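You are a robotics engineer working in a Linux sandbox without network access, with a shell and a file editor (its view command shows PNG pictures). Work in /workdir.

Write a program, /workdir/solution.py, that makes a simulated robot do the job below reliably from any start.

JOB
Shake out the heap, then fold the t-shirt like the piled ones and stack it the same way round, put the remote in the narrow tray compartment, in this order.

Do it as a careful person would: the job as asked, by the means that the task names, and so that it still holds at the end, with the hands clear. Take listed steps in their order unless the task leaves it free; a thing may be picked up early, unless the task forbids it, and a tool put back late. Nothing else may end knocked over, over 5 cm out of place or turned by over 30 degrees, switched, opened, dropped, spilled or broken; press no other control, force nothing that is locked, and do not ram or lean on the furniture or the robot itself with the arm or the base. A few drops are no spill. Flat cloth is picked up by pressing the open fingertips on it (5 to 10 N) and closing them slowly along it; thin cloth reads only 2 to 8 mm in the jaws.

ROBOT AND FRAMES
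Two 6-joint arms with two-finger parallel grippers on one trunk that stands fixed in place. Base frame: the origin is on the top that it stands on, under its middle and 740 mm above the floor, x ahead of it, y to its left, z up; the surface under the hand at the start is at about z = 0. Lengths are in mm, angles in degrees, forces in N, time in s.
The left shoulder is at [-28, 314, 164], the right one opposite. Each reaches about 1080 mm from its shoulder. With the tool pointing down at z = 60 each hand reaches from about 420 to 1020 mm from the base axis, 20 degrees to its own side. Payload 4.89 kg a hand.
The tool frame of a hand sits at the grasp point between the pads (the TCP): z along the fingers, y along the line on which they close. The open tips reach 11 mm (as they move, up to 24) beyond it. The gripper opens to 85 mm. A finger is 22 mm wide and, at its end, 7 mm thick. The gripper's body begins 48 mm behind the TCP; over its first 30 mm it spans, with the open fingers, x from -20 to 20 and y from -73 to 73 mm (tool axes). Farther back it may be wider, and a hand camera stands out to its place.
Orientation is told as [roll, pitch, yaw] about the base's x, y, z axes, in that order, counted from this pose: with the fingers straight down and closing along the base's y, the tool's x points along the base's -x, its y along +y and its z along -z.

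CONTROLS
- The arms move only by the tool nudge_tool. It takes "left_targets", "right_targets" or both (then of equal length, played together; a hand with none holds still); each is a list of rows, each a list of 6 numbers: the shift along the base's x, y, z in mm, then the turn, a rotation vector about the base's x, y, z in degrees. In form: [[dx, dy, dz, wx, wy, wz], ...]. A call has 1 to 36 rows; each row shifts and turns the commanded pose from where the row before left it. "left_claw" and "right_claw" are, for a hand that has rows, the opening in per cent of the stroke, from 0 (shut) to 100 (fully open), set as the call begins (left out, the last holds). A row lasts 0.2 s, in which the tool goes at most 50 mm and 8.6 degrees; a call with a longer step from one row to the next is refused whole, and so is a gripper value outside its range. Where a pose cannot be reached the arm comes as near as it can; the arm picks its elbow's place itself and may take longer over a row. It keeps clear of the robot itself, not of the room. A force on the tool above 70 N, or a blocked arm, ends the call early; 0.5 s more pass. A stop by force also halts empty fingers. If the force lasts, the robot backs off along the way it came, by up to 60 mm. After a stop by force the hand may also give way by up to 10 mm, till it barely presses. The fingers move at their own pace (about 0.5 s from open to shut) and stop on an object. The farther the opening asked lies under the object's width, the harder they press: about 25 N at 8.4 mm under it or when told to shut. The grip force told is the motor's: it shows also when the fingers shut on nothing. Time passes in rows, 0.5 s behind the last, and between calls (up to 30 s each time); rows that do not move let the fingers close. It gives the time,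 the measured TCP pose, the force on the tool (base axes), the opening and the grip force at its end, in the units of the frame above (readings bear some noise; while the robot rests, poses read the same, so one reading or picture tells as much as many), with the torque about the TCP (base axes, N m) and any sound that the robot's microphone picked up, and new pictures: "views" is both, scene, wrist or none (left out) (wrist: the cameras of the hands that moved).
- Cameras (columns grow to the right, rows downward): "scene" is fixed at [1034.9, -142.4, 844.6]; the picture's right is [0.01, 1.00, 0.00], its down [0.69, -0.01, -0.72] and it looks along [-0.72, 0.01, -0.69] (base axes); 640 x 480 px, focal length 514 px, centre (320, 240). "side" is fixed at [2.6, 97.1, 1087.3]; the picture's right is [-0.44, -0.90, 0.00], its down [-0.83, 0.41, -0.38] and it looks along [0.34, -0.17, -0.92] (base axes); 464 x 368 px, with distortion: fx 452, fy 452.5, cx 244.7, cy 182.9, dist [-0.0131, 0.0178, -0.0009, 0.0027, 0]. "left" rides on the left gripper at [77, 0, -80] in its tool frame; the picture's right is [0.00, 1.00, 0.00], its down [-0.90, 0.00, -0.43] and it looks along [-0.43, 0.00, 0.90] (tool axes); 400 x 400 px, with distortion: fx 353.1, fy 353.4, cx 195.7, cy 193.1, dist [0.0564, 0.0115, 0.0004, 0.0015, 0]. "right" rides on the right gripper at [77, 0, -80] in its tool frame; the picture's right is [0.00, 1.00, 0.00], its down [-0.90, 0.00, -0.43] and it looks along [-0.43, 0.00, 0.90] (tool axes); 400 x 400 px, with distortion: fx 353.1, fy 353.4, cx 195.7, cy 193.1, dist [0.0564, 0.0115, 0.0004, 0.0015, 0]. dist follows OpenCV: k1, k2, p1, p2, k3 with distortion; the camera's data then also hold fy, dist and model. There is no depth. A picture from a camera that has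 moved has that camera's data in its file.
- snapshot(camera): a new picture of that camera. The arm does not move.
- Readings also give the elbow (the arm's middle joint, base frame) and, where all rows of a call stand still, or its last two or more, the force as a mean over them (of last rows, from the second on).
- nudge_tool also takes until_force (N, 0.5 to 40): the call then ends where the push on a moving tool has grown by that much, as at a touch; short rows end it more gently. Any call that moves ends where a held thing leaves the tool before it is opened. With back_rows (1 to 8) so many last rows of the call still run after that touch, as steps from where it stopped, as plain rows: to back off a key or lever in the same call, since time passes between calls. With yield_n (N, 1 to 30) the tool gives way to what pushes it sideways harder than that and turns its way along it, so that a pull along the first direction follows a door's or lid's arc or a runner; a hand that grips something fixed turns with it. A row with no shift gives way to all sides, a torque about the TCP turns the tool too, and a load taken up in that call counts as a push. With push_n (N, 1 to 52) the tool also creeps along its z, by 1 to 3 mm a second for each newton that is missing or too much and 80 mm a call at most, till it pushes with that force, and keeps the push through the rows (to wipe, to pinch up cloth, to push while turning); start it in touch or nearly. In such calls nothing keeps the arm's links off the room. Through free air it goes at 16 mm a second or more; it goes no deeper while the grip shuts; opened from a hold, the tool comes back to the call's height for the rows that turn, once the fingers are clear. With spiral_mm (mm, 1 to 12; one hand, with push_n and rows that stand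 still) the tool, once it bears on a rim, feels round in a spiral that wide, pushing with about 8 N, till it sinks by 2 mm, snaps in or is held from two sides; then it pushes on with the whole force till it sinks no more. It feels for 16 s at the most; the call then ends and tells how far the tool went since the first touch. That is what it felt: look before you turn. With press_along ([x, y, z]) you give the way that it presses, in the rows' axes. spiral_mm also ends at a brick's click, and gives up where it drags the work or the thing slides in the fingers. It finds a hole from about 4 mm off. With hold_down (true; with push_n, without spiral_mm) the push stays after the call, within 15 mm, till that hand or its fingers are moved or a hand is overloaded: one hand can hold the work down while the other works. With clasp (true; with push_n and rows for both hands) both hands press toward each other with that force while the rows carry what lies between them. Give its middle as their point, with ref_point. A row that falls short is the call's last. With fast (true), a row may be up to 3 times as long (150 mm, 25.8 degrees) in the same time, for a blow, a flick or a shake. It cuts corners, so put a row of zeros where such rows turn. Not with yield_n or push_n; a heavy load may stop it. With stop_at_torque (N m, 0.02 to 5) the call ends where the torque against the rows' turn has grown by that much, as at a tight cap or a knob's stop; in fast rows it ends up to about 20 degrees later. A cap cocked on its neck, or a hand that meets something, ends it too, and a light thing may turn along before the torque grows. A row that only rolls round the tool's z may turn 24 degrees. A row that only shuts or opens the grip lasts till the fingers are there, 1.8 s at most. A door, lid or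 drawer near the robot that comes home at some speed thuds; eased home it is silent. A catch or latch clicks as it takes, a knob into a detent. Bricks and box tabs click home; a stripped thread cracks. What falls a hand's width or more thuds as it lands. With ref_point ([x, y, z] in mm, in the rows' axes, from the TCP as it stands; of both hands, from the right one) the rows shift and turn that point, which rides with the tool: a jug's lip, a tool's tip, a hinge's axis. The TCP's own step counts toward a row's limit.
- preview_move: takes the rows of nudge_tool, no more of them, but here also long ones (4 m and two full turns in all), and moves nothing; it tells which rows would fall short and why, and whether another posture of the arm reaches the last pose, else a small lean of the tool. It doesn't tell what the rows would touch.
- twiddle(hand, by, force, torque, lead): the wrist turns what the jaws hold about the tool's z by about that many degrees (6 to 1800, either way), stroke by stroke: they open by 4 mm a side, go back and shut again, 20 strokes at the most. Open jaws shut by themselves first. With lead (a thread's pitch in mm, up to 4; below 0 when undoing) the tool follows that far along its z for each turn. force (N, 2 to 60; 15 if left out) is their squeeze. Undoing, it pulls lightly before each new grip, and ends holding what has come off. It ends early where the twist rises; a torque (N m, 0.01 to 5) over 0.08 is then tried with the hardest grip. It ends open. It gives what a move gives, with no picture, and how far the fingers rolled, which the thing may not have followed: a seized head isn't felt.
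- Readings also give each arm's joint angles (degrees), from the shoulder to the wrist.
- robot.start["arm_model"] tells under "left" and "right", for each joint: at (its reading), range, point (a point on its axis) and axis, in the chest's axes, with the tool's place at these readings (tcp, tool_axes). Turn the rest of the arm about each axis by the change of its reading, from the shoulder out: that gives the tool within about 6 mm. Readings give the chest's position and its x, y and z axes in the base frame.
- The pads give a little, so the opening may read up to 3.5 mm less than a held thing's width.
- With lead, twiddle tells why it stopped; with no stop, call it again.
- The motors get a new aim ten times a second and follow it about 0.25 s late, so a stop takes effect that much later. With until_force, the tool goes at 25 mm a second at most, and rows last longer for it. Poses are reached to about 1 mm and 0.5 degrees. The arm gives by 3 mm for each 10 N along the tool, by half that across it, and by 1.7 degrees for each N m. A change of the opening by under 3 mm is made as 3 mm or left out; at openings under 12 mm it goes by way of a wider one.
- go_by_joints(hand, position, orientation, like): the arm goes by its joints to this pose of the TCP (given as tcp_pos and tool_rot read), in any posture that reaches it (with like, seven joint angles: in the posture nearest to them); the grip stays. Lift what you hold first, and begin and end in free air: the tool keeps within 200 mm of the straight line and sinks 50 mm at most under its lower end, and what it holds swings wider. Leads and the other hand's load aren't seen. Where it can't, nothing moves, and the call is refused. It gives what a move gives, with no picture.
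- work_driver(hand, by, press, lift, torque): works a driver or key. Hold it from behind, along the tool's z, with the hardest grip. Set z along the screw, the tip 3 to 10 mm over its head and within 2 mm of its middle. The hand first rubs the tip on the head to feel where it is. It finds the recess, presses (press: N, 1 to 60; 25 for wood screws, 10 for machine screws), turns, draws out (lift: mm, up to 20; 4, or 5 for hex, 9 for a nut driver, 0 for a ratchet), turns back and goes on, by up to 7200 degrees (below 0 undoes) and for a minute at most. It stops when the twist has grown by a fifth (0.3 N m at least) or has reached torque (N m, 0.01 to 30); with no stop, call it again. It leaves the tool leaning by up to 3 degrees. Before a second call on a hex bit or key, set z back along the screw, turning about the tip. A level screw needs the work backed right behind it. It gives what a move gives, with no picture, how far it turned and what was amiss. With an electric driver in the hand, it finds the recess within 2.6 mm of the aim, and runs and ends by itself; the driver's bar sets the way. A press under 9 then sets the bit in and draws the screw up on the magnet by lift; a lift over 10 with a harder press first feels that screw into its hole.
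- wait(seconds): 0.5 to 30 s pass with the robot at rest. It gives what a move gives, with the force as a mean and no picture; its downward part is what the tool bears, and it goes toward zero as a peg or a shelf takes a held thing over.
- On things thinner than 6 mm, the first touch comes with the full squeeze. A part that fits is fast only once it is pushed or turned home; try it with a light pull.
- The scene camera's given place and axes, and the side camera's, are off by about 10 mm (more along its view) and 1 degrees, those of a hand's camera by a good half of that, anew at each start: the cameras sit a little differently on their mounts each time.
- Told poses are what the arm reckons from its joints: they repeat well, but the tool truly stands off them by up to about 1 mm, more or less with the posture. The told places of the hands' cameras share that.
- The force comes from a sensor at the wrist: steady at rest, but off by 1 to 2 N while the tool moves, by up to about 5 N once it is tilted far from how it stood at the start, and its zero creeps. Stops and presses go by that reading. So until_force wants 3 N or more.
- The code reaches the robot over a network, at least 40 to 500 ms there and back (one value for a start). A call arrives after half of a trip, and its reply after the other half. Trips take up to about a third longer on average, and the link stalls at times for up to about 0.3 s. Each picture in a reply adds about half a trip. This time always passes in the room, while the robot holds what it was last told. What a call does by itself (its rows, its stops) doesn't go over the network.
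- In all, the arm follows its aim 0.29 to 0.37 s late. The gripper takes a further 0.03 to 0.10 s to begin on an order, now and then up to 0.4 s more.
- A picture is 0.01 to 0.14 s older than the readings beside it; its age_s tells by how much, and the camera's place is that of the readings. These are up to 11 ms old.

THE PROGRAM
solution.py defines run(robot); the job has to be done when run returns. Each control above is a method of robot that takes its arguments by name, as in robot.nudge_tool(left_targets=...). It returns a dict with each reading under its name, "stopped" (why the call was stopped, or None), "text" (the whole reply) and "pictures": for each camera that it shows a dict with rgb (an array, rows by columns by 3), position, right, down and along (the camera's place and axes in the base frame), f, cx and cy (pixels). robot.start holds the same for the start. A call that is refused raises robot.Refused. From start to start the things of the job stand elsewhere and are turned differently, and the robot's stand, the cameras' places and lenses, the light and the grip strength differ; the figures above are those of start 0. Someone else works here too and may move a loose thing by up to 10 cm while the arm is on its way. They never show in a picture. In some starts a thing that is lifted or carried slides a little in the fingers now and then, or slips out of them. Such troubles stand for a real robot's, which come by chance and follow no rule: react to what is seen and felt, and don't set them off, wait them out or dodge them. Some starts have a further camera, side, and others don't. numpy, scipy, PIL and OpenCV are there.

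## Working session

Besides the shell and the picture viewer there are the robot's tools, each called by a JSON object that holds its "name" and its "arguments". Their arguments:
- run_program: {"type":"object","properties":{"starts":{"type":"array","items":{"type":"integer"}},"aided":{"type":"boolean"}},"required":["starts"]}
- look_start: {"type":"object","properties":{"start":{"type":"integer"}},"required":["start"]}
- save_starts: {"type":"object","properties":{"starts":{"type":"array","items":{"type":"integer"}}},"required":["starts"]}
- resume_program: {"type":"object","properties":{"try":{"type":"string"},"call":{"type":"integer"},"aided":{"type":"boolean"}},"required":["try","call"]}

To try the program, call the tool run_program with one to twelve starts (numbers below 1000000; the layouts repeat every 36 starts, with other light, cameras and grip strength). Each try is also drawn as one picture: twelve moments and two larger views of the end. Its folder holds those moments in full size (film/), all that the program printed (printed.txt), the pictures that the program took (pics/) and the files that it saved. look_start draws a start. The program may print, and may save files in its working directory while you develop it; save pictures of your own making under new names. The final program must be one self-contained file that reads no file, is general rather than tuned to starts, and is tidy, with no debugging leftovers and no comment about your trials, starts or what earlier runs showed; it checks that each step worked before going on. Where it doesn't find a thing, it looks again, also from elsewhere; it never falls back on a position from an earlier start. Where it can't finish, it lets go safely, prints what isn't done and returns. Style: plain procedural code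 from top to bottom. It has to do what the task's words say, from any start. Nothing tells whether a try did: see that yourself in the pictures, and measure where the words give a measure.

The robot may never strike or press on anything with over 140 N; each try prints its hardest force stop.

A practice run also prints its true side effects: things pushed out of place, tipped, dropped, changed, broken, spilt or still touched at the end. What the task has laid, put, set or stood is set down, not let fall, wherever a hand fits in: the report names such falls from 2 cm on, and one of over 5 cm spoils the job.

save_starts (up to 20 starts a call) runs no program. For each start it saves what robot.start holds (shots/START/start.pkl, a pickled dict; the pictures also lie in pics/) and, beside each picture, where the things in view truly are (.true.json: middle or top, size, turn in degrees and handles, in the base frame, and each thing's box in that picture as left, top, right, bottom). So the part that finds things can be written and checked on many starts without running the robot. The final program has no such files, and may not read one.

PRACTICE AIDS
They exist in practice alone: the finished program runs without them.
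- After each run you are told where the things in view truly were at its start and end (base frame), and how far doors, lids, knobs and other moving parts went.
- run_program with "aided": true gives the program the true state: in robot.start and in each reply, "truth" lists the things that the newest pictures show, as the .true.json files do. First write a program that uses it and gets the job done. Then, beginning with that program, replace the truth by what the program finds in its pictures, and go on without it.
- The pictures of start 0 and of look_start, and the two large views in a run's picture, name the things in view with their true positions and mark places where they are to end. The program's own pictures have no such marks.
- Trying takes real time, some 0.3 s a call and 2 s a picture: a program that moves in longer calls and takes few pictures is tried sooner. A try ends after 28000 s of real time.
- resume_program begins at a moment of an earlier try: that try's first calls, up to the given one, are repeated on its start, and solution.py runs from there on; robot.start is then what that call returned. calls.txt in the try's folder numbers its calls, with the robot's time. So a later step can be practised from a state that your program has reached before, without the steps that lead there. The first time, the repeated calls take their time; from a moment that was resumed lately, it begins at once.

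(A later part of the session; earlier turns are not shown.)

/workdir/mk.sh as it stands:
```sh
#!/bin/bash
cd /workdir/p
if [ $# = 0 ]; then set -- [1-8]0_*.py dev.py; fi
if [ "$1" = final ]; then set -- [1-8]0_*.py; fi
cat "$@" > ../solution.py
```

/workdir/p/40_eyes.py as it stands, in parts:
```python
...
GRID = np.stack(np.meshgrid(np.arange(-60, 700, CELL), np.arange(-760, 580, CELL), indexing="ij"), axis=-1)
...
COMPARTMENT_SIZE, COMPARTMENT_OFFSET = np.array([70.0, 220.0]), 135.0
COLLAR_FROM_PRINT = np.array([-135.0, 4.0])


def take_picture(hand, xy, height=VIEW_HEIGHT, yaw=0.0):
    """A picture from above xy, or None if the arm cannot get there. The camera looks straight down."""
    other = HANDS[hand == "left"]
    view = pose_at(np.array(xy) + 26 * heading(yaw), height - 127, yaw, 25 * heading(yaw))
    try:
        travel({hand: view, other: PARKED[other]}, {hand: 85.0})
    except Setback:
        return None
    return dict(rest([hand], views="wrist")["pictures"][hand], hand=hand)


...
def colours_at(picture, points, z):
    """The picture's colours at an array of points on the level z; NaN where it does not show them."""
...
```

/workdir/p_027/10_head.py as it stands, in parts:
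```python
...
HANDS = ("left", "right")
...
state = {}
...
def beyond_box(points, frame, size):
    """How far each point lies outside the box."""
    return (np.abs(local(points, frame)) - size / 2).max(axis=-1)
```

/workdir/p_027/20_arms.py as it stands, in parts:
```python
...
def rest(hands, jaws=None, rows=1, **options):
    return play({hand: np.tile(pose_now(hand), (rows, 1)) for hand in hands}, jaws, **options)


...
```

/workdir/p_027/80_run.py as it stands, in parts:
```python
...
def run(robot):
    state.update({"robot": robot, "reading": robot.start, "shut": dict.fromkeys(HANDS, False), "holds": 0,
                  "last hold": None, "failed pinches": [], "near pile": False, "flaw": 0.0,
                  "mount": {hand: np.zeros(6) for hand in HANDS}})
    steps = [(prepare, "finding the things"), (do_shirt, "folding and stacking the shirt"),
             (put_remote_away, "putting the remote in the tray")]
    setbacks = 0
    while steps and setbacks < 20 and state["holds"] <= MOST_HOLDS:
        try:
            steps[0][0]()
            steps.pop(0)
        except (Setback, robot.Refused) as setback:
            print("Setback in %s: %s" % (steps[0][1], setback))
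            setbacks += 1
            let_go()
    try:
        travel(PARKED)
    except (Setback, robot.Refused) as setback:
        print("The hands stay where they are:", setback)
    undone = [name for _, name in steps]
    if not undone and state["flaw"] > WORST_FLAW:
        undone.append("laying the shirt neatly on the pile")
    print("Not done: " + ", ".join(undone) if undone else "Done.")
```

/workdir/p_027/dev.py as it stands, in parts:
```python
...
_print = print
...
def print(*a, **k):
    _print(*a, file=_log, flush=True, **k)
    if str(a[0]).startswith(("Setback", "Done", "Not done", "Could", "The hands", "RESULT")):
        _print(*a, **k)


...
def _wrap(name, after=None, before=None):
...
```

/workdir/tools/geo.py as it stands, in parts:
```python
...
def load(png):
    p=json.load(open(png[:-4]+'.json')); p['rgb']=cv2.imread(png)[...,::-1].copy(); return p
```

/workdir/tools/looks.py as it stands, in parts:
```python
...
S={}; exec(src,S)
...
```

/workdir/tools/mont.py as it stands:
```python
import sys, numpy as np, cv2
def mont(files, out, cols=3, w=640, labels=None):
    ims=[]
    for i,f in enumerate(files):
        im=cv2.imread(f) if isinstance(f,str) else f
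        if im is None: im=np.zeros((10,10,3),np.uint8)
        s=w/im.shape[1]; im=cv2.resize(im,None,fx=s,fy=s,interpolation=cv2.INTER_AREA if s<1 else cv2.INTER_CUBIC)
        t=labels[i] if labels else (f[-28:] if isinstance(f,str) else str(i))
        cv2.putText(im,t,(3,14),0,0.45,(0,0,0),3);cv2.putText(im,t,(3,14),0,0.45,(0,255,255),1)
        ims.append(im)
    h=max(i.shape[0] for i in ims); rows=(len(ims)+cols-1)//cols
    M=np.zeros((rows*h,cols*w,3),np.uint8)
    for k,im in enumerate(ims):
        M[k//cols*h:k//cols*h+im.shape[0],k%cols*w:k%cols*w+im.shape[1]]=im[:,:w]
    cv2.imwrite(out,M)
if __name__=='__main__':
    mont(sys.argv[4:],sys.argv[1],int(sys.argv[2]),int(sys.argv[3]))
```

View /tmp/a.png

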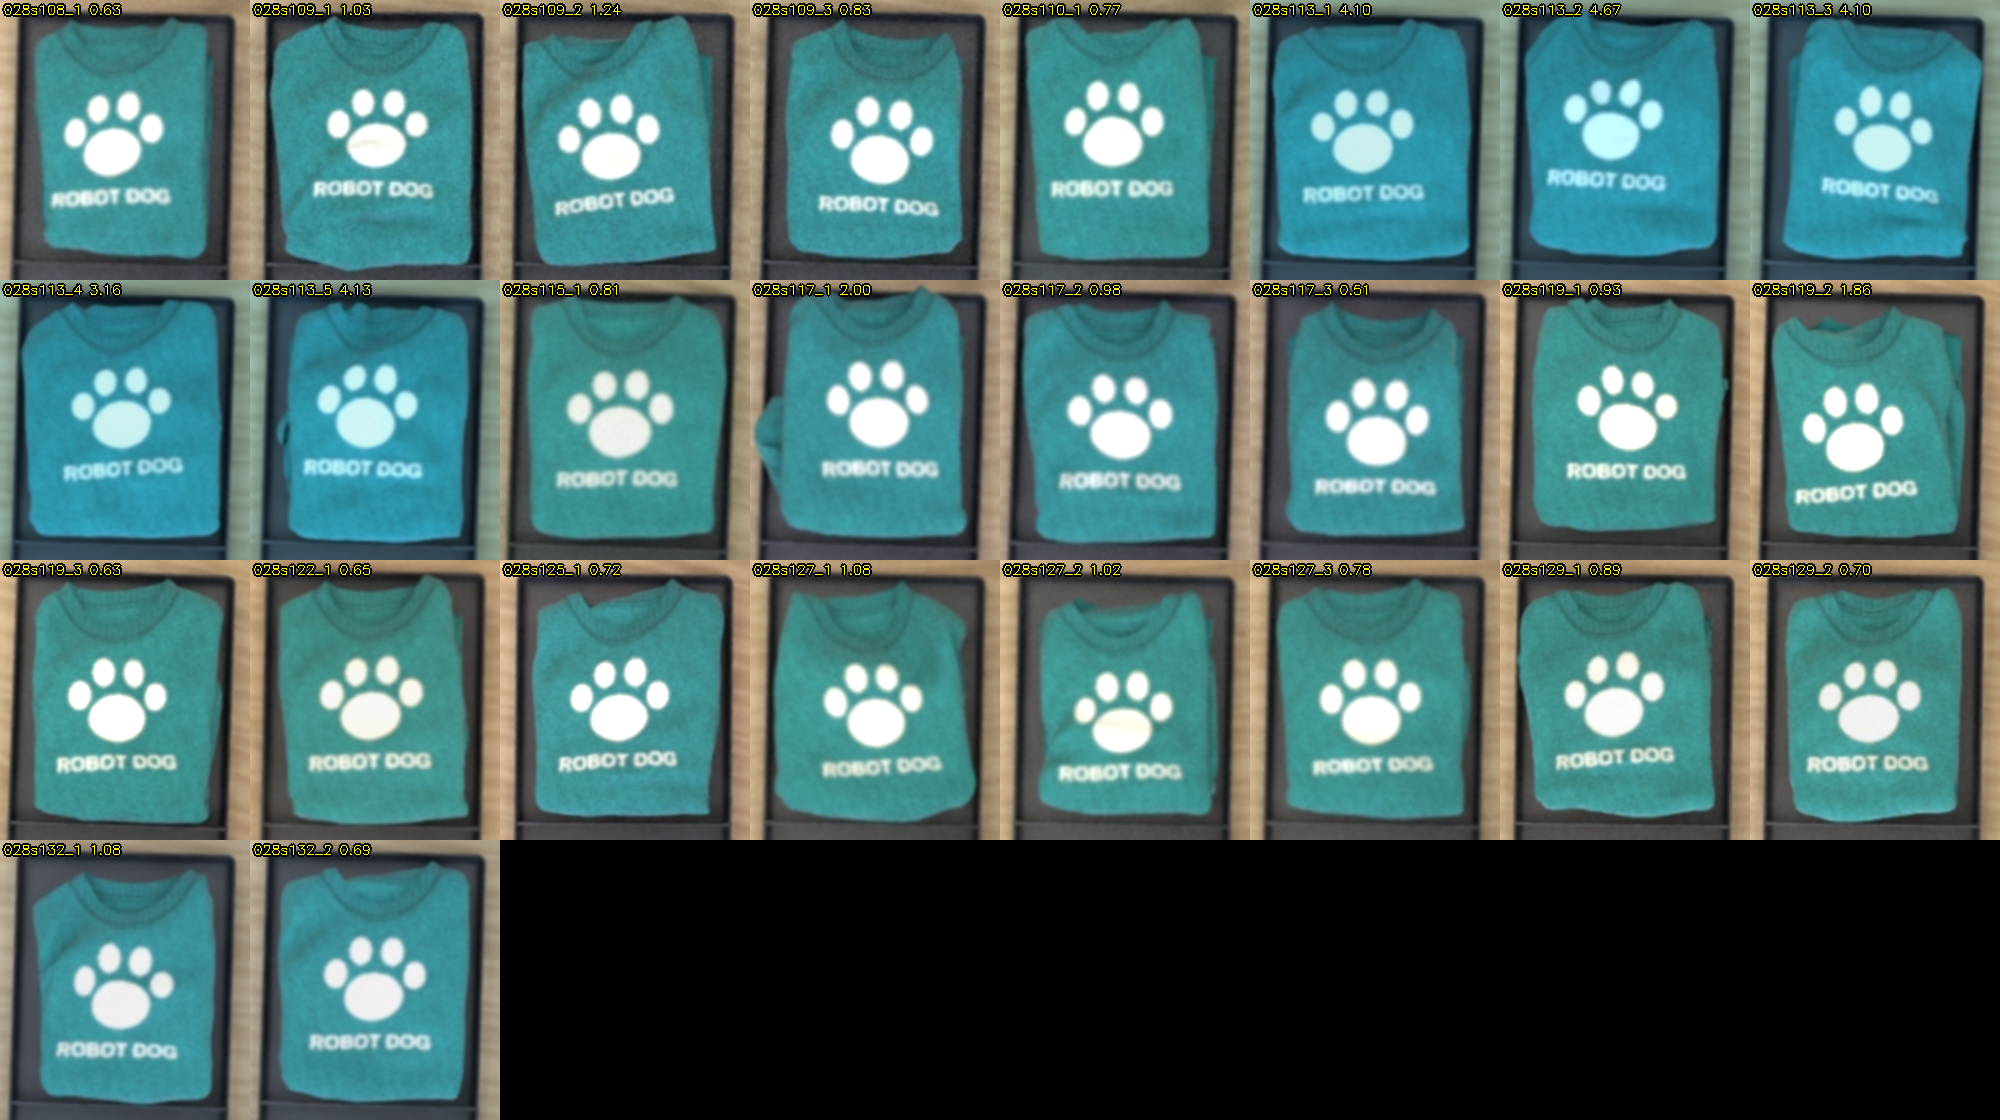

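View /workdir/runs/028_start113/film.png

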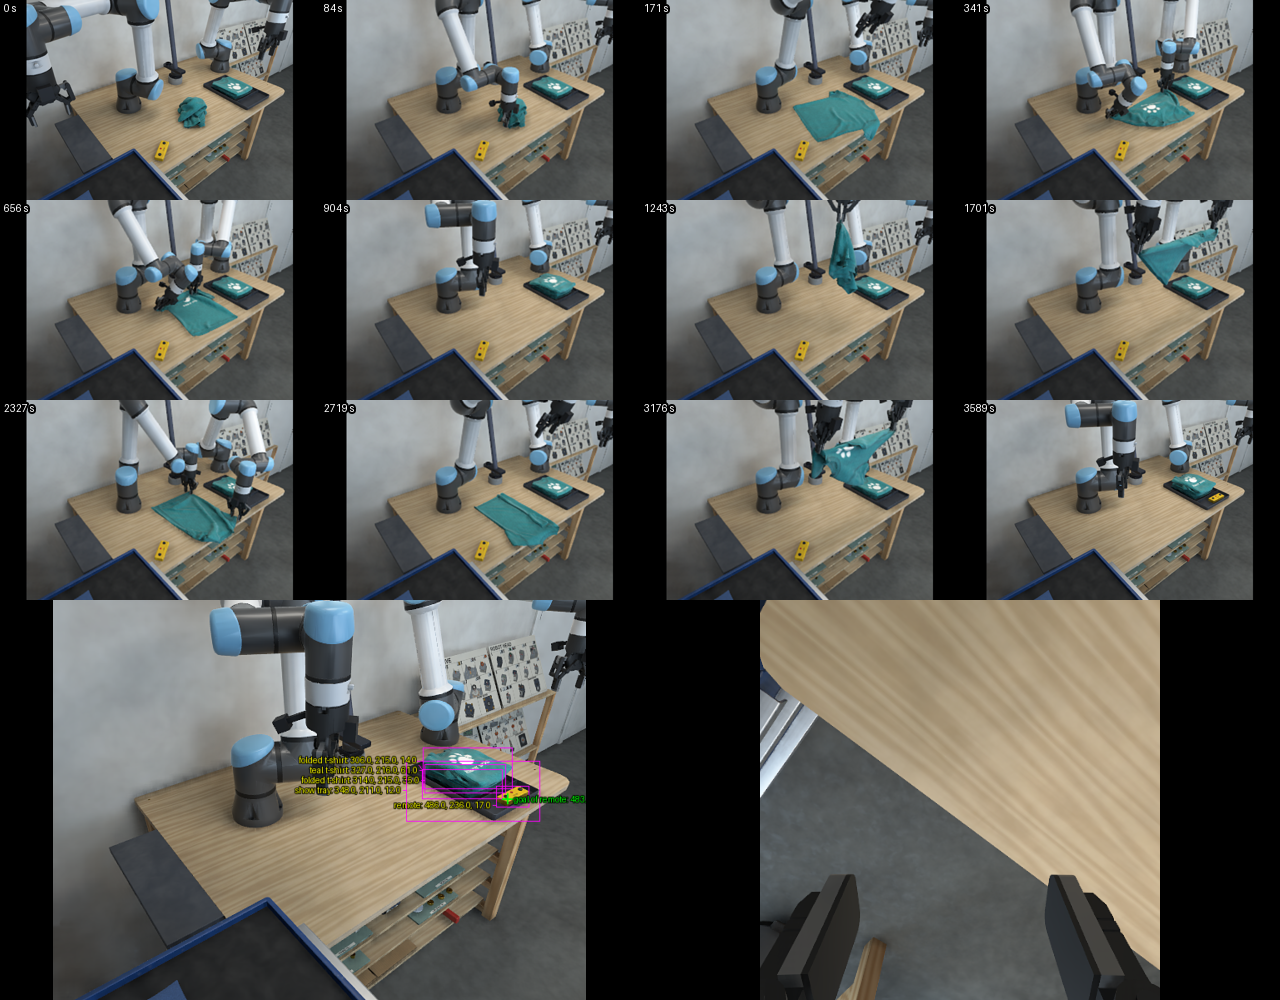

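```bash
cd /workdir && cat > /tmp/cast.py <<'EOF'
import sys,glob,os,numpy as np,cv2; sys.path.insert(0,'/workdir/tools')
import geo
from looks import S
S['state']['mount']={'left':np.zeros(6),'right':np.zeros(6)}
G=S['GRID'][::4,::4]; top=(G[...,0]>100)&(G[...,0]<530)&(G[...,1]>-620)&(G[...,1]<450)
rows=[]
for r in sorted(glob.glob('runs/02[3-8]_start*')):
    out=[]
    for hand in ('left','right'):
        fs=sorted(glob.glob(r+'/pics/*_%s.png'%hand),key=lambda f:int(f.split('/')[-1].split('_')[0]))[1:]
        v=[]
        for f in fs[:1]+fs[7:8]+fs[-1:]:
            c=S['colours_at'](dict(geo.load(f),hand=hand),G,0.)[top]; c=c[np.isfinite(c[:,0])]
            c=c[c[:,0]>np.percentile(c[:,0],50)]
            v.append(np.median(c/c[:,1:2],axis=0)[[0,2]])
        if v: rows.append((v[0][0],r[5:],hand,np.round(np.ravel(v),2)))
rows.sort(key=lambda r:r[0])
for r in rows[:10]+rows[-6:]: print(r[1:])
a=np.array([r[3][:2] for r in rows]); print(len(a),np.percentile(a,[0,2,10,50,90,98,100],axis=0).T)
print('by blue'); rows.sort(key=lambda r:r[3][1])
for r in rows[:4]+rows[-5:]: print(r[1:])
EOF
python /tmp/cast.py; for s in 108 113 119 129; do echo $s; ls -l --time-style=+%T runs/028_start$s/pics/*.png | awk '{print $6,$7}' | sed 's#runs.*/##' | sort -k2,2n | awk 'NR%25==5' | paste -s; done
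```

```text
('028_start113', 'left', array([0.86, 0.92, 0.86, 0.91, 0.86, 0.91], dtype=float32))
('023_start37', 'left', array([1.03, 0.88, 1.03, 0.88, 1.03, 0.88], dtype=float32))
('025_start73', 'left', array([1.05, 0.81, 1.05, 0.81, 1.04, 0.82], dtype=float32))
('026_start93', 'left', array([1.05, 0.87, 1.05, 0.86, 1.06, 0.86], dtype=float32))
('027_start101', 'left', array([1.06, 0.85, 1.06, 0.85, 1.06, 0.85], dtype=float32))
('027_start95', 'left', array([1.06, 0.87, 1.06, 0.87, 1.05, 0.88], dtype=float32))
('026_start78', 'right', array([1.07, 0.84, 1.07, 0.83, 1.07, 0.84], dtype=float32))
('028_start115', 'right', array([1.07, 0.83, 1.07, 0.83, 1.07, 0.83], dtype=float32))
('026_start87', 'right', array([1.07, 0.88, 1.07, 0.88, 1.07, 0.89], dtype=float32))
('026_start78', 'left', array([1.07, 0.87, 1.07, 0.87, 1.07, 0.87], dtype=float32))
('026_start89', 'left', array([1.19, 0.77, 1.19, 0.77, 1.19, 0.77], dtype=float32))
('027_start76', 'right', array([1.19, 0.8 , 1.2 , 0.8 , 1.2 , 0.8 ], dtype=float32))
('026_start91', 'right', array([1.2 , 0.77, 1.2 , 0.77, 1.2 , 0.77], dtype=float32))
('027_start98', 'left', array([1.21, 0.79, 1.21, 0.79, 1.21, 0.78], dtype=float32))
('025_start103', 'right', array([1.21, 0.76, 1.21, 0.76, 1.2 , 0.77], dtype=float32))
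('026_start89', 'right', array([1.21, 0.76, 1.22, 0.76, 1.22, 0.76], dtype=float32))
121 [[0.86000001 1.04999995 1.07000005 1.13       1.17999995 1.20600004
  1.21000004]
 [0.75       0.75999999 0.76999998 0.81       0.87       0.88
  0.92000002]]
by blue
('026_start80', 'left', array([1.15, 0.75, 1.15, 0.74, 1.15, 0.74], dtype=float32))
('025_start73', 'right', array([1.18, 0.75, 1.18, 0.75, 1.17, 0.75], dtype=float32))
('026_start80', 'right', array([1.16, 0.76, 1.16, 0.76, 1.16, 0.77], dtype=float32))
('024_start52', 'right', array([1.16, 0.76, 1.17, 0.75], dtype=float32))
('026_start87', 'right', array([1.07, 0.88, 1.07, 0.88, 1.07, 0.89], dtype=float32))
('026_start81', 'right', array([1.08, 0.88, 1.1 , 0.88, 1.1 , 0.88], dtype=float32))
('025_start77', 'left', array([1.1 , 0.88, 1.1 , 0.88, 1.1 , 0.88], dtype=float32))
('026_start81', 'left', array([1.07, 0.89, 1.08, 0.89, 1.08, 0.89], dtype=float32))
('028_start113', 'left', array([0.86, 0.92, 0.86, 0.91, 0.86, 0.91], dtype=float32))
108
00:00:00 002_left.png	00:00:00 153_left.png
113
00:00:00 002_left.png	00:00:00 152_left.png	00:00:00 428_left.png	00:00:00 734_left.png	00:00:00 1056_right.png	00:00:00 1300_right.png	00:00:00 1517_right.png
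119
00:00:00 002_left.png	00:00:00 157_right.png	00:00:00 481_right.png	00:00:00 773_right.png
129
00:00:00 002_left.png	00:00:00 102_right.png	00:00:00 393_left.png
```

{"name": "save_starts", "arguments": {"starts": [200,201,202,203,204,205,206,207,208,209,210,211,212,213,214,215,216,217,218,219]}}

```text
shots/200: start.pkl, pics/000_scene.true.json, pics/000_right.true.json, pics/000_left.true.json, pics/000_side.true.json
shots/201: start.pkl, pics/000_scene.true.json, pics/000_right.true.json, pics/000_left.true.json, pics/000_side.true.json
shots/202: start.pkl, pics/000_scene.true.json, pics/000_right.true.json, pics/000_left.true.json, pics/000_side.true.json
shots/203: start.pkl, pics/000_scene.true.json, pics/000_right.true.json, pics/000_left.true.json, pics/000_side.true.json
shots/204: start.pkl, pics/000_scene.true.json, pics/000_right.true.json, pics/000_left.true.json, pics/000_side.true.json
shots/205: start.pkl, pics/000_scene.true.json, pics/000_right.true.json, pics/000_left.true.json, pics/000_side.true.json
shots/206: start.pkl, pics/000_scene.true.json, pics/000_right.true.json, pics/000_left.true.json, pics/000_side.true.json
shots/207: start.pkl, pics/000_scene.true.json, pics/000_right.true.json, pics/000_left.true.json, pics/000_side.true.json
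shots/208: start.pkl, pics/000_scene.true.json, pics/000_right.true.json, pics/000_left.true.json, pics/000_side.true.json
shots/209: start.pkl, pics/000_scene.true.json, pics/000_right.true.json, pics/000_left.true.json, pics/000_side.true.json
shots/210: start.pkl, pics/000_scene.true.json, pics/000_right.true.json, pics/000_left.true.json, pics/000_side.true.json
shots/211: start.pkl, pics/000_scene.true.json, pics/000_right.true.json, pics/000_left.true.json, pics/000_side.true.json
shots/212: start.pkl, pics/000_scene.true.json, pics/000_right.true.json, pics/000_left.true.json, pics/000_side.true.json
shots/213: start.pkl, pics/000_scene.true.json, pics/000_right.true.json, pics/000_left.true.json, pics/000_side.true.json
shots/214: start.pkl, pics/000_scene.true.json, pics/000_right.true.json, pics/000_left.true.json, pics/000_side.true.json
shots/215: start.pkl, pics/000_scene.true.json, pics/000_right.true.json, pics/000_left.true.json, pics/000_side.true.json
shots/216: start.pkl, pics/000_scene.true.json, pics/000_right.true.json, pics/000_left.true.json, pics/000_side.true.json
shots/217: start.pkl, pics/000_scene.true.json, pics/000_right.true.json, pics/000_left.true.json, pics/000_side.true.json
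shots/218: start.pkl, pics/000_scene.true.json, pics/000_right.true.json, pics/000_left.true.json, pics/000_side.true.json
shots/219: start.pkl, pics/000_scene.true.json, pics/000_right.true.json, pics/000_left.true.json, pics/000_side.true.json
```

```bash
cd /workdir && cat > /tmp/cast2.py <<'EOF'
import sys,glob,os,numpy as np,cv2; sys.path.insert(0,'/workdir/tools')
import geo
from looks import S
S['state']['mount']={'left':np.zeros(6),'right':np.zeros(6)}
G=S['GRID'][::4,::4]; top=(G[...,0]>100)&(G[...,0]<530)&(G[...,1]>-620)&(G[...,1]<450)
rows=[]; seen=set()
for r in sorted(glob.glob('shots/*')+glob.glob('runs/*_start*')):
    n=int(r.split('start')[-1].split('/')[-1].split('_')[0])
    if n in seen or not os.path.exists(r+'/pics/000_scene.png'): continue
    seen.add(n)
    for cam in ('left','right','scene','side'):
        f=r+'/pics/000_%s.png'%cam
        if not os.path.exists(f): continue
        c=S['colours_at'](dict(geo.load(f),hand='left'),G,0.)[top]; c=c[np.isfinite(c[:,0])]
        if len(c)<50: continue
        c=c[c[:,0]>np.percentile(c[:,0],75)]
        rows.append((n,cam,*np.round(np.median(c/c[:,1:2],axis=0)[[0,2]].astype(float),2),np.median(c[:,1]).round()))
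print(len(seen),len(rows))
for k in (2,3,4):
    rows.sort(key=lambda r:r[k]); print(*[tuple(map(lambda x:x if isinstance(x,(str,int)) else float(x),r)) for r in rows[:8]],'...',sep='\n'); print(*[tuple(map(lambda x:x if isinstance(x,(str,int)) else float(x),r)) for r in rows[-5:]],'',sep='\n')
EOF
python /tmp/cast2.py
```

```text
116 423
(113, 'left', 0.84, 0.93, 202.0)
(16, 'right', 1.0, 0.88, 254.0)
(202, 'scene', 1.0, 0.92, 132.0)
(4, 'scene', 1.02, 0.82, 197.0)
(16, 'side', 1.02, 0.9, 189.0)
(37, 'left', 1.02, 0.9, 183.0)
(110, 'side', 1.02, 0.86, 158.0)
(218, 'left', 1.02, 0.87, 157.0)
...
(88, 'side', 1.23, 0.75, 140.0)
(33, 'right', 1.25, 0.74, 164.0)
(52, 'scene', 1.25, 0.73, 161.0)
(125, 'scene', 1.25, 0.73, 148.0)
(125, 'side', 1.27, 0.75, 152.0)

(209, 'right', 1.17, 0.42, 161.0)
(4, 'right', 1.18, 0.43, 201.0)
(29, 'right', 1.15, 0.45, 209.0)
(93, 'right', 1.18, 0.5, 188.0)
(129, 'right', 1.14, 0.53, 214.0)
(22, 'right', 1.21, 0.73, 130.0)
(52, 'scene', 1.25, 0.73, 161.0)
(125, 'scene', 1.25, 0.73, 148.0)
...
(87, 'right', 1.06, 0.9, 174.0)
(77, 'left', 1.09, 0.91, 152.0)
(202, 'scene', 1.0, 0.92, 132.0)
(202, 'right', 1.07, 0.92, 173.0)
(113, 'left', 0.84, 0.93, 202.0)

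(106, 'scene', 1.16, 0.8, 127.0)
(49, 'scene', 1.14, 0.78, 128.0)
(3, 'scene', 1.09, 0.84, 129.0)
(22, 'right', 1.21, 0.73, 130.0)
(211, 'right', 1.13, 0.87, 130.0)
(202, 'scene', 1.0, 0.92, 132.0)
(206, 'side', 1.16, 0.79, 133.0)
(212, 'scene', 1.1, 0.8, 133.0)
...
(83, 'left', 1.07, 0.85, 226.0)
(17, 'left', 1.03, 0.85, 231.0)
(205, 'right', 1.09, 0.8, 234.0)
(219, 'left', 1.05, 0.86, 240.0)
(16, 'right', 1.0, 0.88, 254.0)
```

```bash
cd /workdir && cp -r p p_028 && for r in 024_start52 026_start81 026_start93 025_start79 023_start68; do echo $r; grep -oE "t=[0-9]+ w=[0-9]+" runs/$r/log.txt | awk '{a[NR]=$0} END{for(i=1;i<=NR;i+=int(NR/8)+1) printf "%s | ",a[i]; print a[NR]}'; done; ls runs | cut -c1-3 | uniq -c | tail -12 | paste -s
python - <<'EOF'
def sub(f,a,b):
    s=open(f).read(); assert s.count(a)==1,(f,a); open(f,'w').write(s.replace(a,b))
f='p/40_eyes.py'
sub(f,'''COLLAR_FROM_PRINT = np.array([-135.0, 4.0])
''','''COLLAR_FROM_PRINT = np.array([-135.0, 4.0])
WOOD_TINT = np.array([1.13, 1.0, 0.81], np.float32)
''')
sub(f,'''    return dict(rest([hand], views="wrist")["pictures"][hand], hand=hand)
''','''    picture = dict(rest([hand], views="wrist")["pictures"][hand], hand=hand)
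    if hand not in state["gains"]:
        state["gains"][hand] = colour_gains(picture)
    return dict(picture, rgb=picture["rgb"] * state["gains"][hand])


def colour_gains(picture):
    """The factors that take a strong colour cast out of a camera's pictures, as told by the wooden table top."""
    colours = colours_at(picture, GRID, 0.0)[np.abs(GRID - (315, -85)).__le__((215, 535)).all(axis=-1)]
    colours = colours[np.isfinite(colours[:, 0])].clip(1)
    wood = colours[colours[:, 0] >= np.median(colours[:, 0])]
    gains = WOOD_TINT / np.median(wood / wood[:, 1:2], axis=0)
    return gains if np.abs(gains - 1).max() > 0.11 else 1
'''.replace('np.abs(GRID - (315, -85)).__le__((215, 535)).all(axis=-1)','beyond_box(GRID, *TABLE_MIDDLE) < 0'))
sub(f,'WOOD_TINT = np.array([1.13, 1.0, 0.81], np.float32)\n','WOOD_TINT = np.array([1.13, 1.0, 0.81])\nTABLE_MIDDLE = np.array([315.0, -85.0, 0.0]), np.array([430.0, 1070.0])\n')
sub('p/80_run.py','''"mount": {hand: np.zeros(6) for hand in HANDS}})''','''"mount": {hand: np.zeros(6) for hand in HANDS}, "gains": {}})''')
EOF
cat > /tmp/t.py <<'EOF'
import sys,glob,pickle,numpy as np,cv2; sys.path.insert(0,'/workdir/tools')
from looks import S
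import geo
st=S['state']; st['mount']={'left':np.zeros(6),'right':np.zeros(6)}; n=0; G={}
key=lambda f:int(f.split('/')[-1].split('_')[0])
for r in sorted(glob.glob('runs/02[0-8]_start*')):
    for hand in ('left','right'):
        fs=sorted(glob.glob(r+'/pics/*_%s.png'%hand),key=key)[1:]
        if not fs: continue
        g=S['colour_gains'](dict(geo.load(fs[0]),hand=hand)); n+=1
        if not np.isscalar(g): print(r,hand,g); G[r,hand]=g
print(n,'cameras')
g=G['runs/028_start113','left']
fs=sorted(glob.glob('runs/028_start113/pics/*_left.png')+glob.glob('runs/028_start113/pics/*_right.png'),key=key)[2:]
hs=''.join('L' if 'left' in f else 'r' for f in fs)
def load(j):
    p=dict(geo.load(fs[j]),hand='left'); return dict(p,rgb=p['rgb']*g)
print('landmarks',[np.round(S['landmark_in'](load(j))[:2]) for j in range(7)])
for i in range(16,len(fs)):
    if hs[i-3:i+1]=='LLrL':
        st.pop('tray',0); it=iter([load(j) for j in (i-3,i-2,i,i)]); S['take_picture']=lambda *a:next(it)
        S['find_pile'](); cells,pr,wr=S['stack_in'](load(i))
        print('flaw %.2f'%S['stack_flaw'](),'pile',np.round(st['pile']),np.round(st['pile size']),'tray',np.round(st['tray']),'over %d'%(np.abs(cells)-st['pile size']/2).max(),'print',np.round(S['print_frame'](pr)),len(pr),len(st['print']),'ripple %.1f'%wr)
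for j in range(len(fs)-6,len(fs)):
    c=S['remote_in'](load(j)); c0=S['remote_in'](dict(geo.load(fs[j]),hand='left')); print(fs[j][-14:],None if c is None else np.round(S['box_around'](c)[0]),'| before:',None if c0 is None else np.round(S['box_around'](c0)[0]))
EOF
python /tmp/t.py
```

```text
024_start52

026_start81
t=36 w=42 | t=172 w=775 | t=284 w=1917 | t=378 w=2893 | t=470 w=3303 | t=579 w=3805 | t=690 w=4325 | t=792 w=4739 | t=935 w=5236
026_start93
t=28 w=40 | t=181 w=803 | t=280 w=1425 | t=413 w=3018 | t=514 w=3526 | t=617 w=3884 | t=745 w=4499 | t=849 w=4897 | t=968 w=5320
025_start79
t=27 w=37 | t=184 w=1053 | t=291 w=1803 | t=417 w=2691 | t=550 w=3918 | t=684 w=4907 | t=814 w=5467 | t=976 w=6365 | t=1076 w=6953
023_start68
t=28 w=46 | t=148 w=875 | t=265 w=1748 | t=405 w=2816 | t=518 w=3579 | t=602 w=3970 | t=712 w=4550 | t=818 w=5116 | t=883 w=5479
      1 017	      1 018	      1 019	     12 020	      1 021	      1 022	     12 023	      1 024	     12 025	     12 026	     12 027	     12 028
runs/020_start33 right [0.89404051 1.         1.1156084 ]
runs/028_start113 left [1.31369552 1.         0.88337206]
146 cameras
Traceback (most recent call last):
  File "/tmp/t.py", line 18, in <module>
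    print('landmarks',[np.round(S['landmark_in'](load(j))[:2]) for j in range(7)])
                                ~~~~~~~~~~~~~~~~~~~~~~~~~^^^^
TypeError: 'NoneType' object is not subscriptable
```

```bash
cd /workdir && sed -i 's/max() > 0.11 else 1/max() > 0.12 else 1/' p/40_eyes.py && sed -i "s/print('landmarks',.*/print('landmarks',[(lambda m:None if m is None else np.round(m[:2]).tolist())(S['landmark_in'](load(j))) for j in range(7)],'before',[(lambda m:None if m is None else np.round(m[:2]).tolist())(S['landmark_in'](dict(geo.load(fs[j]),hand='left'))) for j in range(7)])/" /tmp/t.py && python /tmp/t.py
```

```text
runs/028_start113 left [1.31369552 1.         0.88337206]
146 cameras
landmarks [None, [354.0, 205.0], None, [346.0, 211.0], None, [354.0, 221.0], [351.0, 212.0]] before [[346.0, 215.0], [354.0, 204.0], [346.0, 217.0], [347.0, 210.0], [357.0, 222.0], None, [347.0, 212.0]]
Traceback (most recent call last):
  File "/tmp/t.py", line 22, in <module>
    S['find_pile'](); cells,pr,wr=S['stack_in'](load(i))
    ~~~~~~~~~~~~~~^^
  File "<string>", line 692, in find_pile
  File "<string>", line 676, in find_tray
  File "<string>", line 617, in search
  File "/tmp/t.py", line 21, in <lambda>
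    st.pop('tray',0); it=iter([load(j) for j in (i-3,i-2,i,i)]); S['take_picture']=lambda *a:next(it)
                                                                                             ~~~~^^^^
StopIteration
```

```bash
cd /workdir && cat > /tmp/t2.py <<'EOF'
import sys,glob,pickle,numpy as np,cv2; sys.path.insert(0,'/workdir/tools')
from looks import S
import geo
from mont import mont
st=S['state']; st['mount']={'left':np.zeros(6),'right':np.zeros(6)}
key=lambda f:int(f.split('/')[-1].split('_')[0])
ims=[]
for r in ('runs/028_start113','runs/023_start37'):
  fs=sorted(glob.glob(r+'/pics/*_left.png'),key=key)[1:]
  g=S['colour_gains'](dict(geo.load(fs[0]),hand='left'))
  for j in (0,2,4):
    p=dict(geo.load(fs[j]),hand='left'); q=dict(p,rgb=p['rgb']*g)
    ims+=[p['rgb'][...,::-1].copy(),np.clip(q['rgb'],0,255).astype(np.uint8)[...,::-1].copy()]
    c=S['colours_at'](p,S['GRID'],46.); patch,white,whole=S['cloth_patches'](q,46.)[0]
    core=S['shrunk'](patch,9); br=core&(c[...,1]>np.percentile(c[core][:,1],92))
    print(r,j,'cloth',np.median(c[core],0).round(),'print',np.median(c[br],0).round(),'area',patch.sum(),'white',white.sum(),whole)
mont(ims,'/tmp/a.png',6,320)
EOF
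python /tmp/t2.py
```

```text
runs/028_start113 0 cloth [ 40. 157. 177.] print [208. 255. 255.] area 8982 white 972 True
runs/028_start113 2 cloth [ 37. 147. 167.] print [205. 255. 255.] area 9040 white 1019 True
runs/028_start113 4 cloth [ 35. 140. 160.] print [198. 255. 255.] area 8992 white 1280 True
runs/023_start37 0 cloth [ 46. 144. 157.] print [237. 255. 255.] area 9092 white 1223 True
runs/023_start37 2 cloth [ 48. 151. 164.] print [249. 255. 255.] area 9156 white 1227 True
runs/023_start37 4 cloth [ 38. 124. 135.] print [209. 227. 237.] area 9111 white 1202 True
```

View /tmp/a.png

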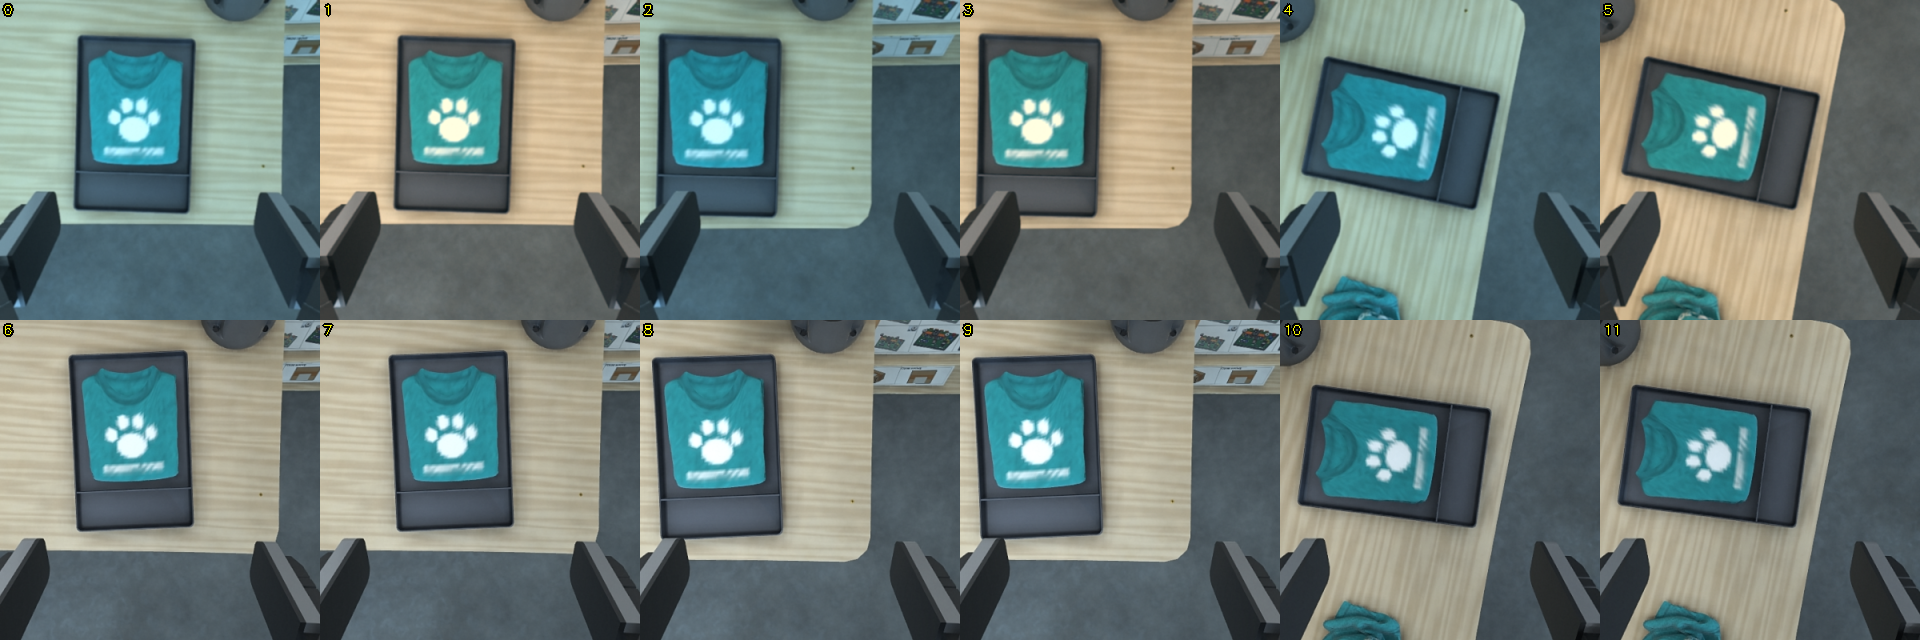

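```bash
cd /workdir && python - <<'EOF'
def sub(f,a,b):
    s=open(f).read(); assert s.count(a)==1,(f,a); open(f,'w').write(s.replace(a,b))
f='p/40_eyes.py'
sub(f,'rgb=picture["rgb"] * state["gains"][hand])','rgb=np.minimum(picture["rgb"] * state["gains"][hand], 255))')
sub(f,'return gains if np.abs(gains - 1).max() > 0.12 else 1','return gains / gains.min() if np.abs(gains - 1).max() > 0.12 else 1.0')
sub('/tmp/t.py',"rgb=p['rgb']*g)","rgb=np.minimum(p['rgb']*g,255))")
EOF
python /tmp/t.py; ./mk.sh final; diff solution_028.py solution.py; awk 'length>120' solution.py | wc -l; timeout 300 python tools/mock2.py 0 2>&1 | tail -3
```

```text
runs/028_start113 left [1.48713727 1.13202584 1.        ]
146 cameras
landmarks [[346.0, 216.0], [354.0, 205.0], [346.0, 218.0], [347.0, 210.0], [357.0, 222.0], [354.0, 221.0], [347.0, 214.0]] before [[346.0, 215.0], [354.0, 204.0], [346.0, 217.0], [347.0, 210.0], [357.0, 222.0], None, [347.0, 212.0]]
flaw 0.81 pile [306. 217.   0.] [220. 182.] tray [333. 217.  -2.] over 14 print [  7. -13.   2.] 1482 1340 ripple 6.5
flaw 0.90 pile [307. 217.   0.] [222. 182.] tray [333. 217.  -2.] over 18 print [ -6. -15.  -5.] 1419 1351 ripple 5.8
flaw 1.16 pile [306. 216.   0.] [220. 180.] tray [333. 217.  -2.] over 16 print [ 5.  7. -5.] 1392 1350 ripple 9.3
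flaw 0.80 pile [306. 216.   0.] [220. 180.] tray [333. 216.  -2.] over 16 print [ 4. -4.  2.] 1386 1349 ripple 4.1
flaw 0.71 pile [307. 217.   0.] [222. 182.] tray [333. 209.  -2.] over 12 print [  2. -10.  -3.] 1453 1360 ripple 5.7
/1528_left.png [471. 208.  90.] | before: [470. 207.  90.]
/1530_left.png [472. 208.  90.] | before: [471. 208.  90.]
/1532_left.png [474. 208.  90.] | before: [473. 208.  90.]
/1539_left.png [475. 237.  87.] | before: [473. 238.  87.]
/1541_left.png [475. 237.  86.] | before: [474. 238.  87.]
/1543_left.png [476. 237.  87.] | before: [476. 237.  86.]
481a482,483
> WOOD_TINT = np.array([1.13, 1.0, 0.81])
> TABLE_MIDDLE = np.array([315.0, -85.0, 0.0]), np.array([430.0, 1070.0])
492c494,506
<     return dict(rest([hand], views="wrist")["pictures"][hand], hand=hand)
---
>     picture = dict(rest([hand], views="wrist")["pictures"][hand], hand=hand)
>     if hand not in state["gains"]:
>         state["gains"][hand] = colour_gains(picture)
>     return dict(picture, rgb=np.minimum(picture["rgb"] * state["gains"][hand], 255))
> 
> 
> def colour_gains(picture):
>     """The factors that take a strong colour cast out of a camera's pictures, as told by the wooden table top."""
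>     colours = colours_at(picture, GRID, 0.0)[beyond_box(GRID, *TABLE_MIDDLE) < 0]
>     colours = colours[np.isfinite(colours[:, 0])].clip(1)
>     wood = colours[colours[:, 0] >= np.median(colours[:, 0])]
>     gains = WOOD_TINT / np.median(wood / wood[:, 1:2], axis=0)
>     return gains / gains.min() if np.abs(gains - 1).max() > 0.12 else 1.0
1332c1346
<                   "mount": {hand: np.zeros(6) for hand in HANDS}})
---
>                   "mount": {hand: np.zeros(6) for hand in HANDS}, "gains": {}})
0
  !! call 103 {'left table': (17, array([ 190., -108.,   23.]))}
flaw 1.502396805024837
Done.
```

View /workdir/runs/028_start119/film.png

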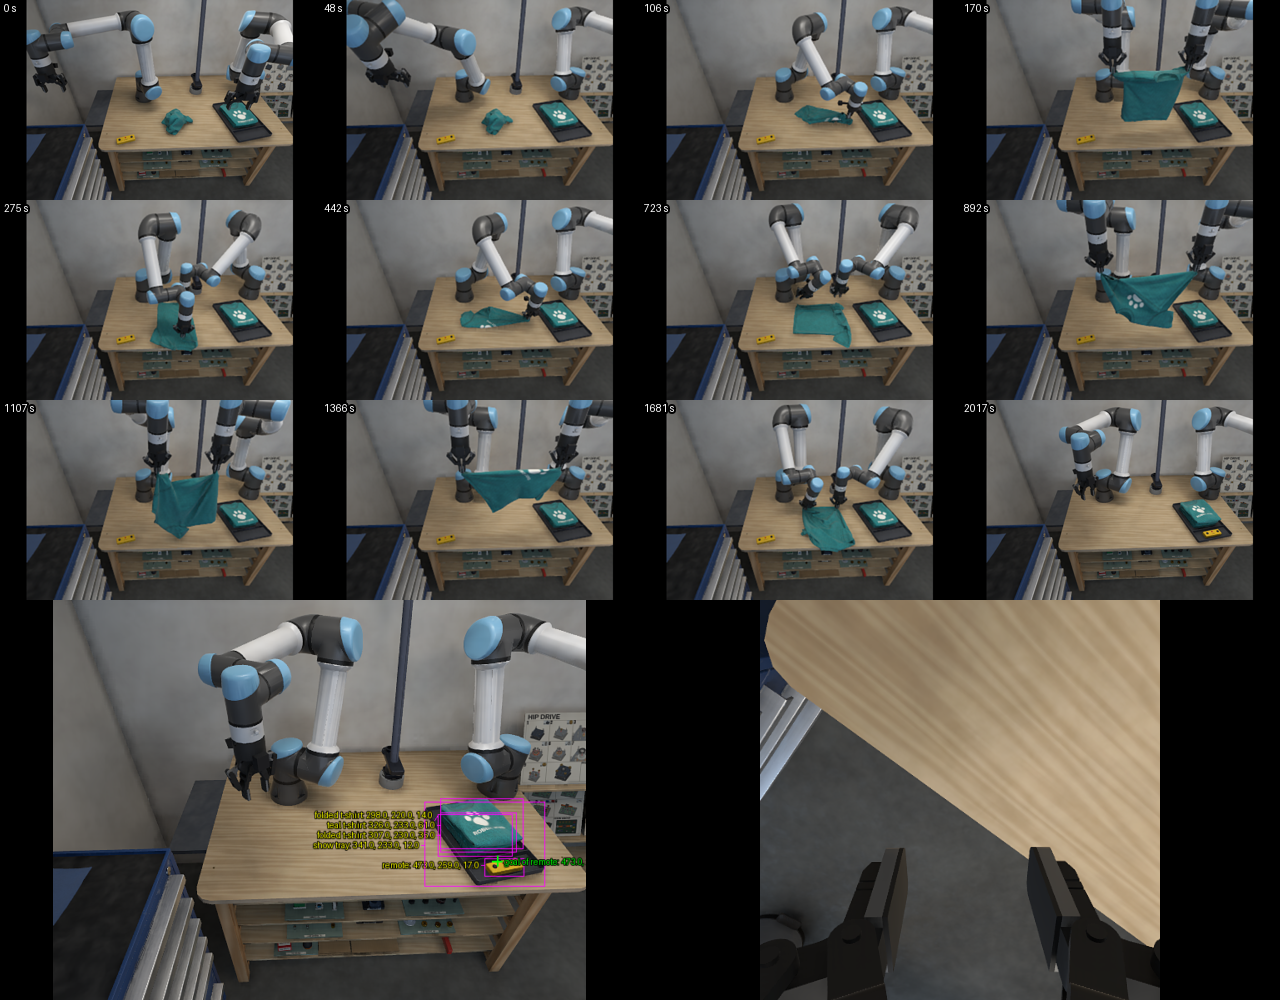

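View /workdir/runs/028_start122/film.png

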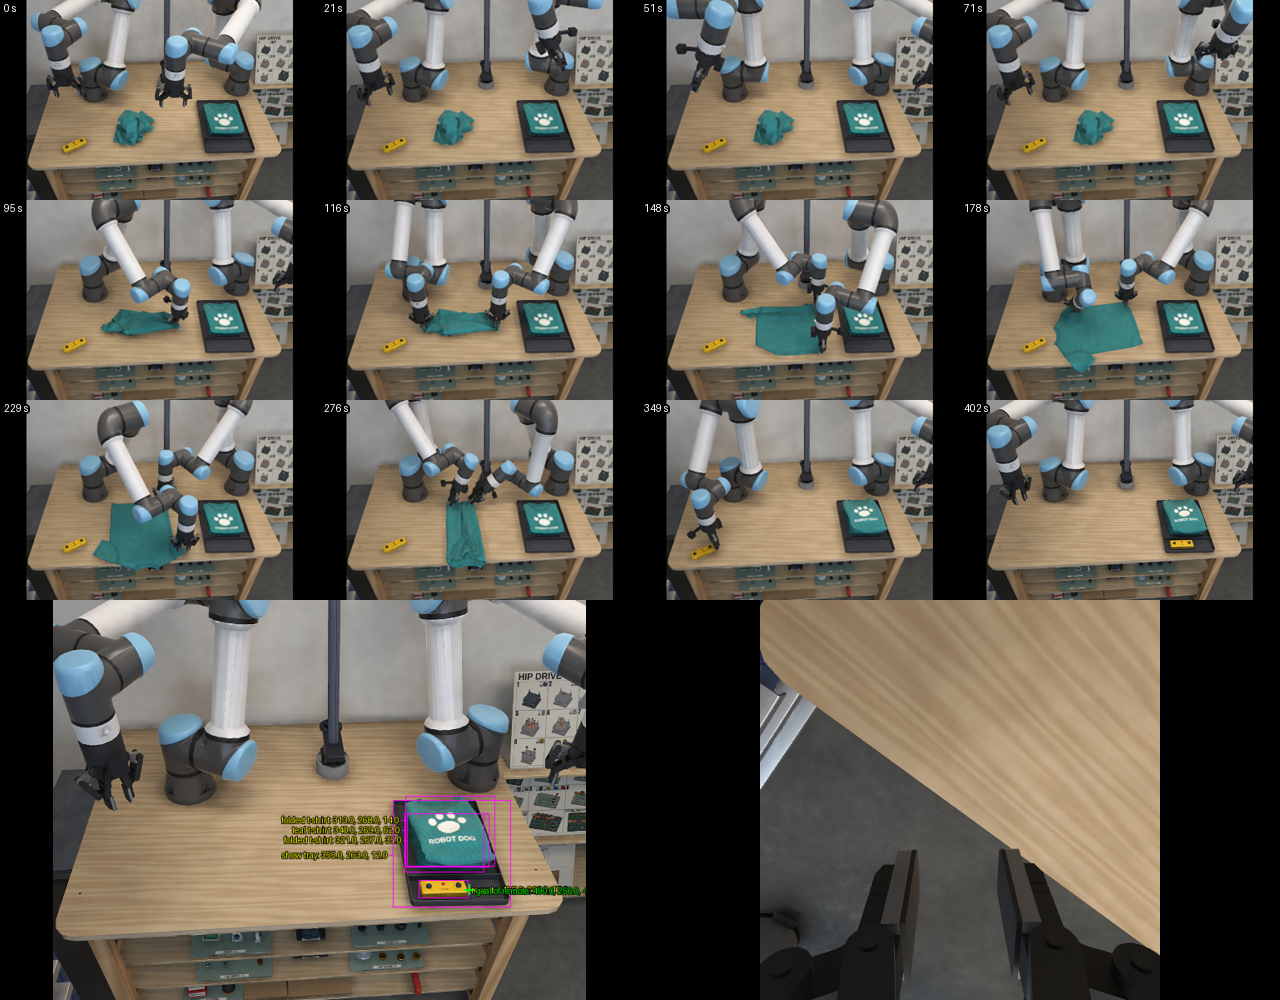

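```bash
cd /workdir && cp solution.py solution_final.py && cat > p/cut.py <<'EOF'


# ==== development: wall-clock limit for a practice run
class _OutOfTime(BaseException):
    pass


def _check_clock(*a, **k):
    if _time.time() - _wall > 80 * 60:
        raise _OutOfTime


_wrap("play", None, _check_clock)
_run_logged = run


def run(robot):
    try:
        _run_logged(robot)
    except _OutOfTime:
        print("Not done: practice run stopped at its wall-clock limit")
    _print("gains", state["gains"])
EOF
(cd p && cat [1-8]0_*.py dev.py cut.py > ../solution.py) && timeout 300 python tools/mock2.py 0 2>&1 | tail -3; awk '{print $NF}' runs/028_start119/calls.txt | sort | uniq -c; awk 'NF!=4' runs/028_start119/calls.txt | head -5
```

```text
flaw 1.502396805024837
Done.
gains {'left': 1.0, 'right': 1.0}
    717 nudge_tool
     36 preview_move
```

{"name": "run_program", "arguments": {"starts": [113], "aided": true}}

```text
start 113: the program ran to its end; ended at 397 s after 170 calls; force stops 0; side effects: none; picture: runs/030_start113/film.png
truly, at the start (base frame, mm): teal t-shirt middle [353.0, -186.0, 32.0], its own corners (two of the hem, then the upper outer ends) [[268.0, -201.0, 2.0], [345.0, -182.0, 1.0], [401.0, -284.0, 1.0], [296.0, -112.0, 1.0]], the middle of its top edge [443.0, -213.0, 2.0], 20% lying open; remote middle [462.0, -492.0, 13.0], turned 126.0 degrees; narrow tray compartment top [483.0, 208.0, 4.0], turned 88.0 degrees; shop rag middle [717.0, -972.0, 221.0], its own corners [[606.0, -858.0, 221.0], [601.0, -1076.0, 221.0], [821.0, -1082.0, 221.0], [826.0, -864.0, 221.0]], 100% lying open; folded t-shirt middle [314.0, 215.0, 35.0], turned 89.0 degrees; show tray middle [348.0, 212.0, 12.0], turned 88.0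 degrees
truly, at the end (base frame, mm): teal t-shirt middle [325.0, 210.0, 61.0], its own corners (two of the hem, then the upper outer ends) [[278.0, 152.0, 47.0], [291.0, 242.0, 47.0], [242.0, 213.0, 60.0], [267.0, 172.0, 47.0]], the middle of its top edge [193.0, 201.0, 33.0], 30% lying open; remote middle [482.0, 205.0, 17.0], turned 89.0 degrees; narrow tray compartment top [483.0, 208.0, 4.0], turned 88.0 degrees; folded t-shirt middle [314.0, 215.0, 35.0], turned 89.0 degrees; show tray middle [348.0, 212.0, 12.0], turned 88.0 degrees; folded t-shirt middle [306.0, 215.0, 14.0], turned 87.0 degrees
RESULT flaw 0.76 c=150 over [12, 10, 8, 4] print 1512 of 1420 at [1, -15] ripple 5.65 turn 0.0 holds 5 [('corners', [[110, -79], [111, 81], [-110, 90], [-116, -92]], 'neck', [-122, -14], 83.0)]
Done.
gains {'left': array([1.48787197, 1.13236087, 1.        ]), 'right': 1.0}
```

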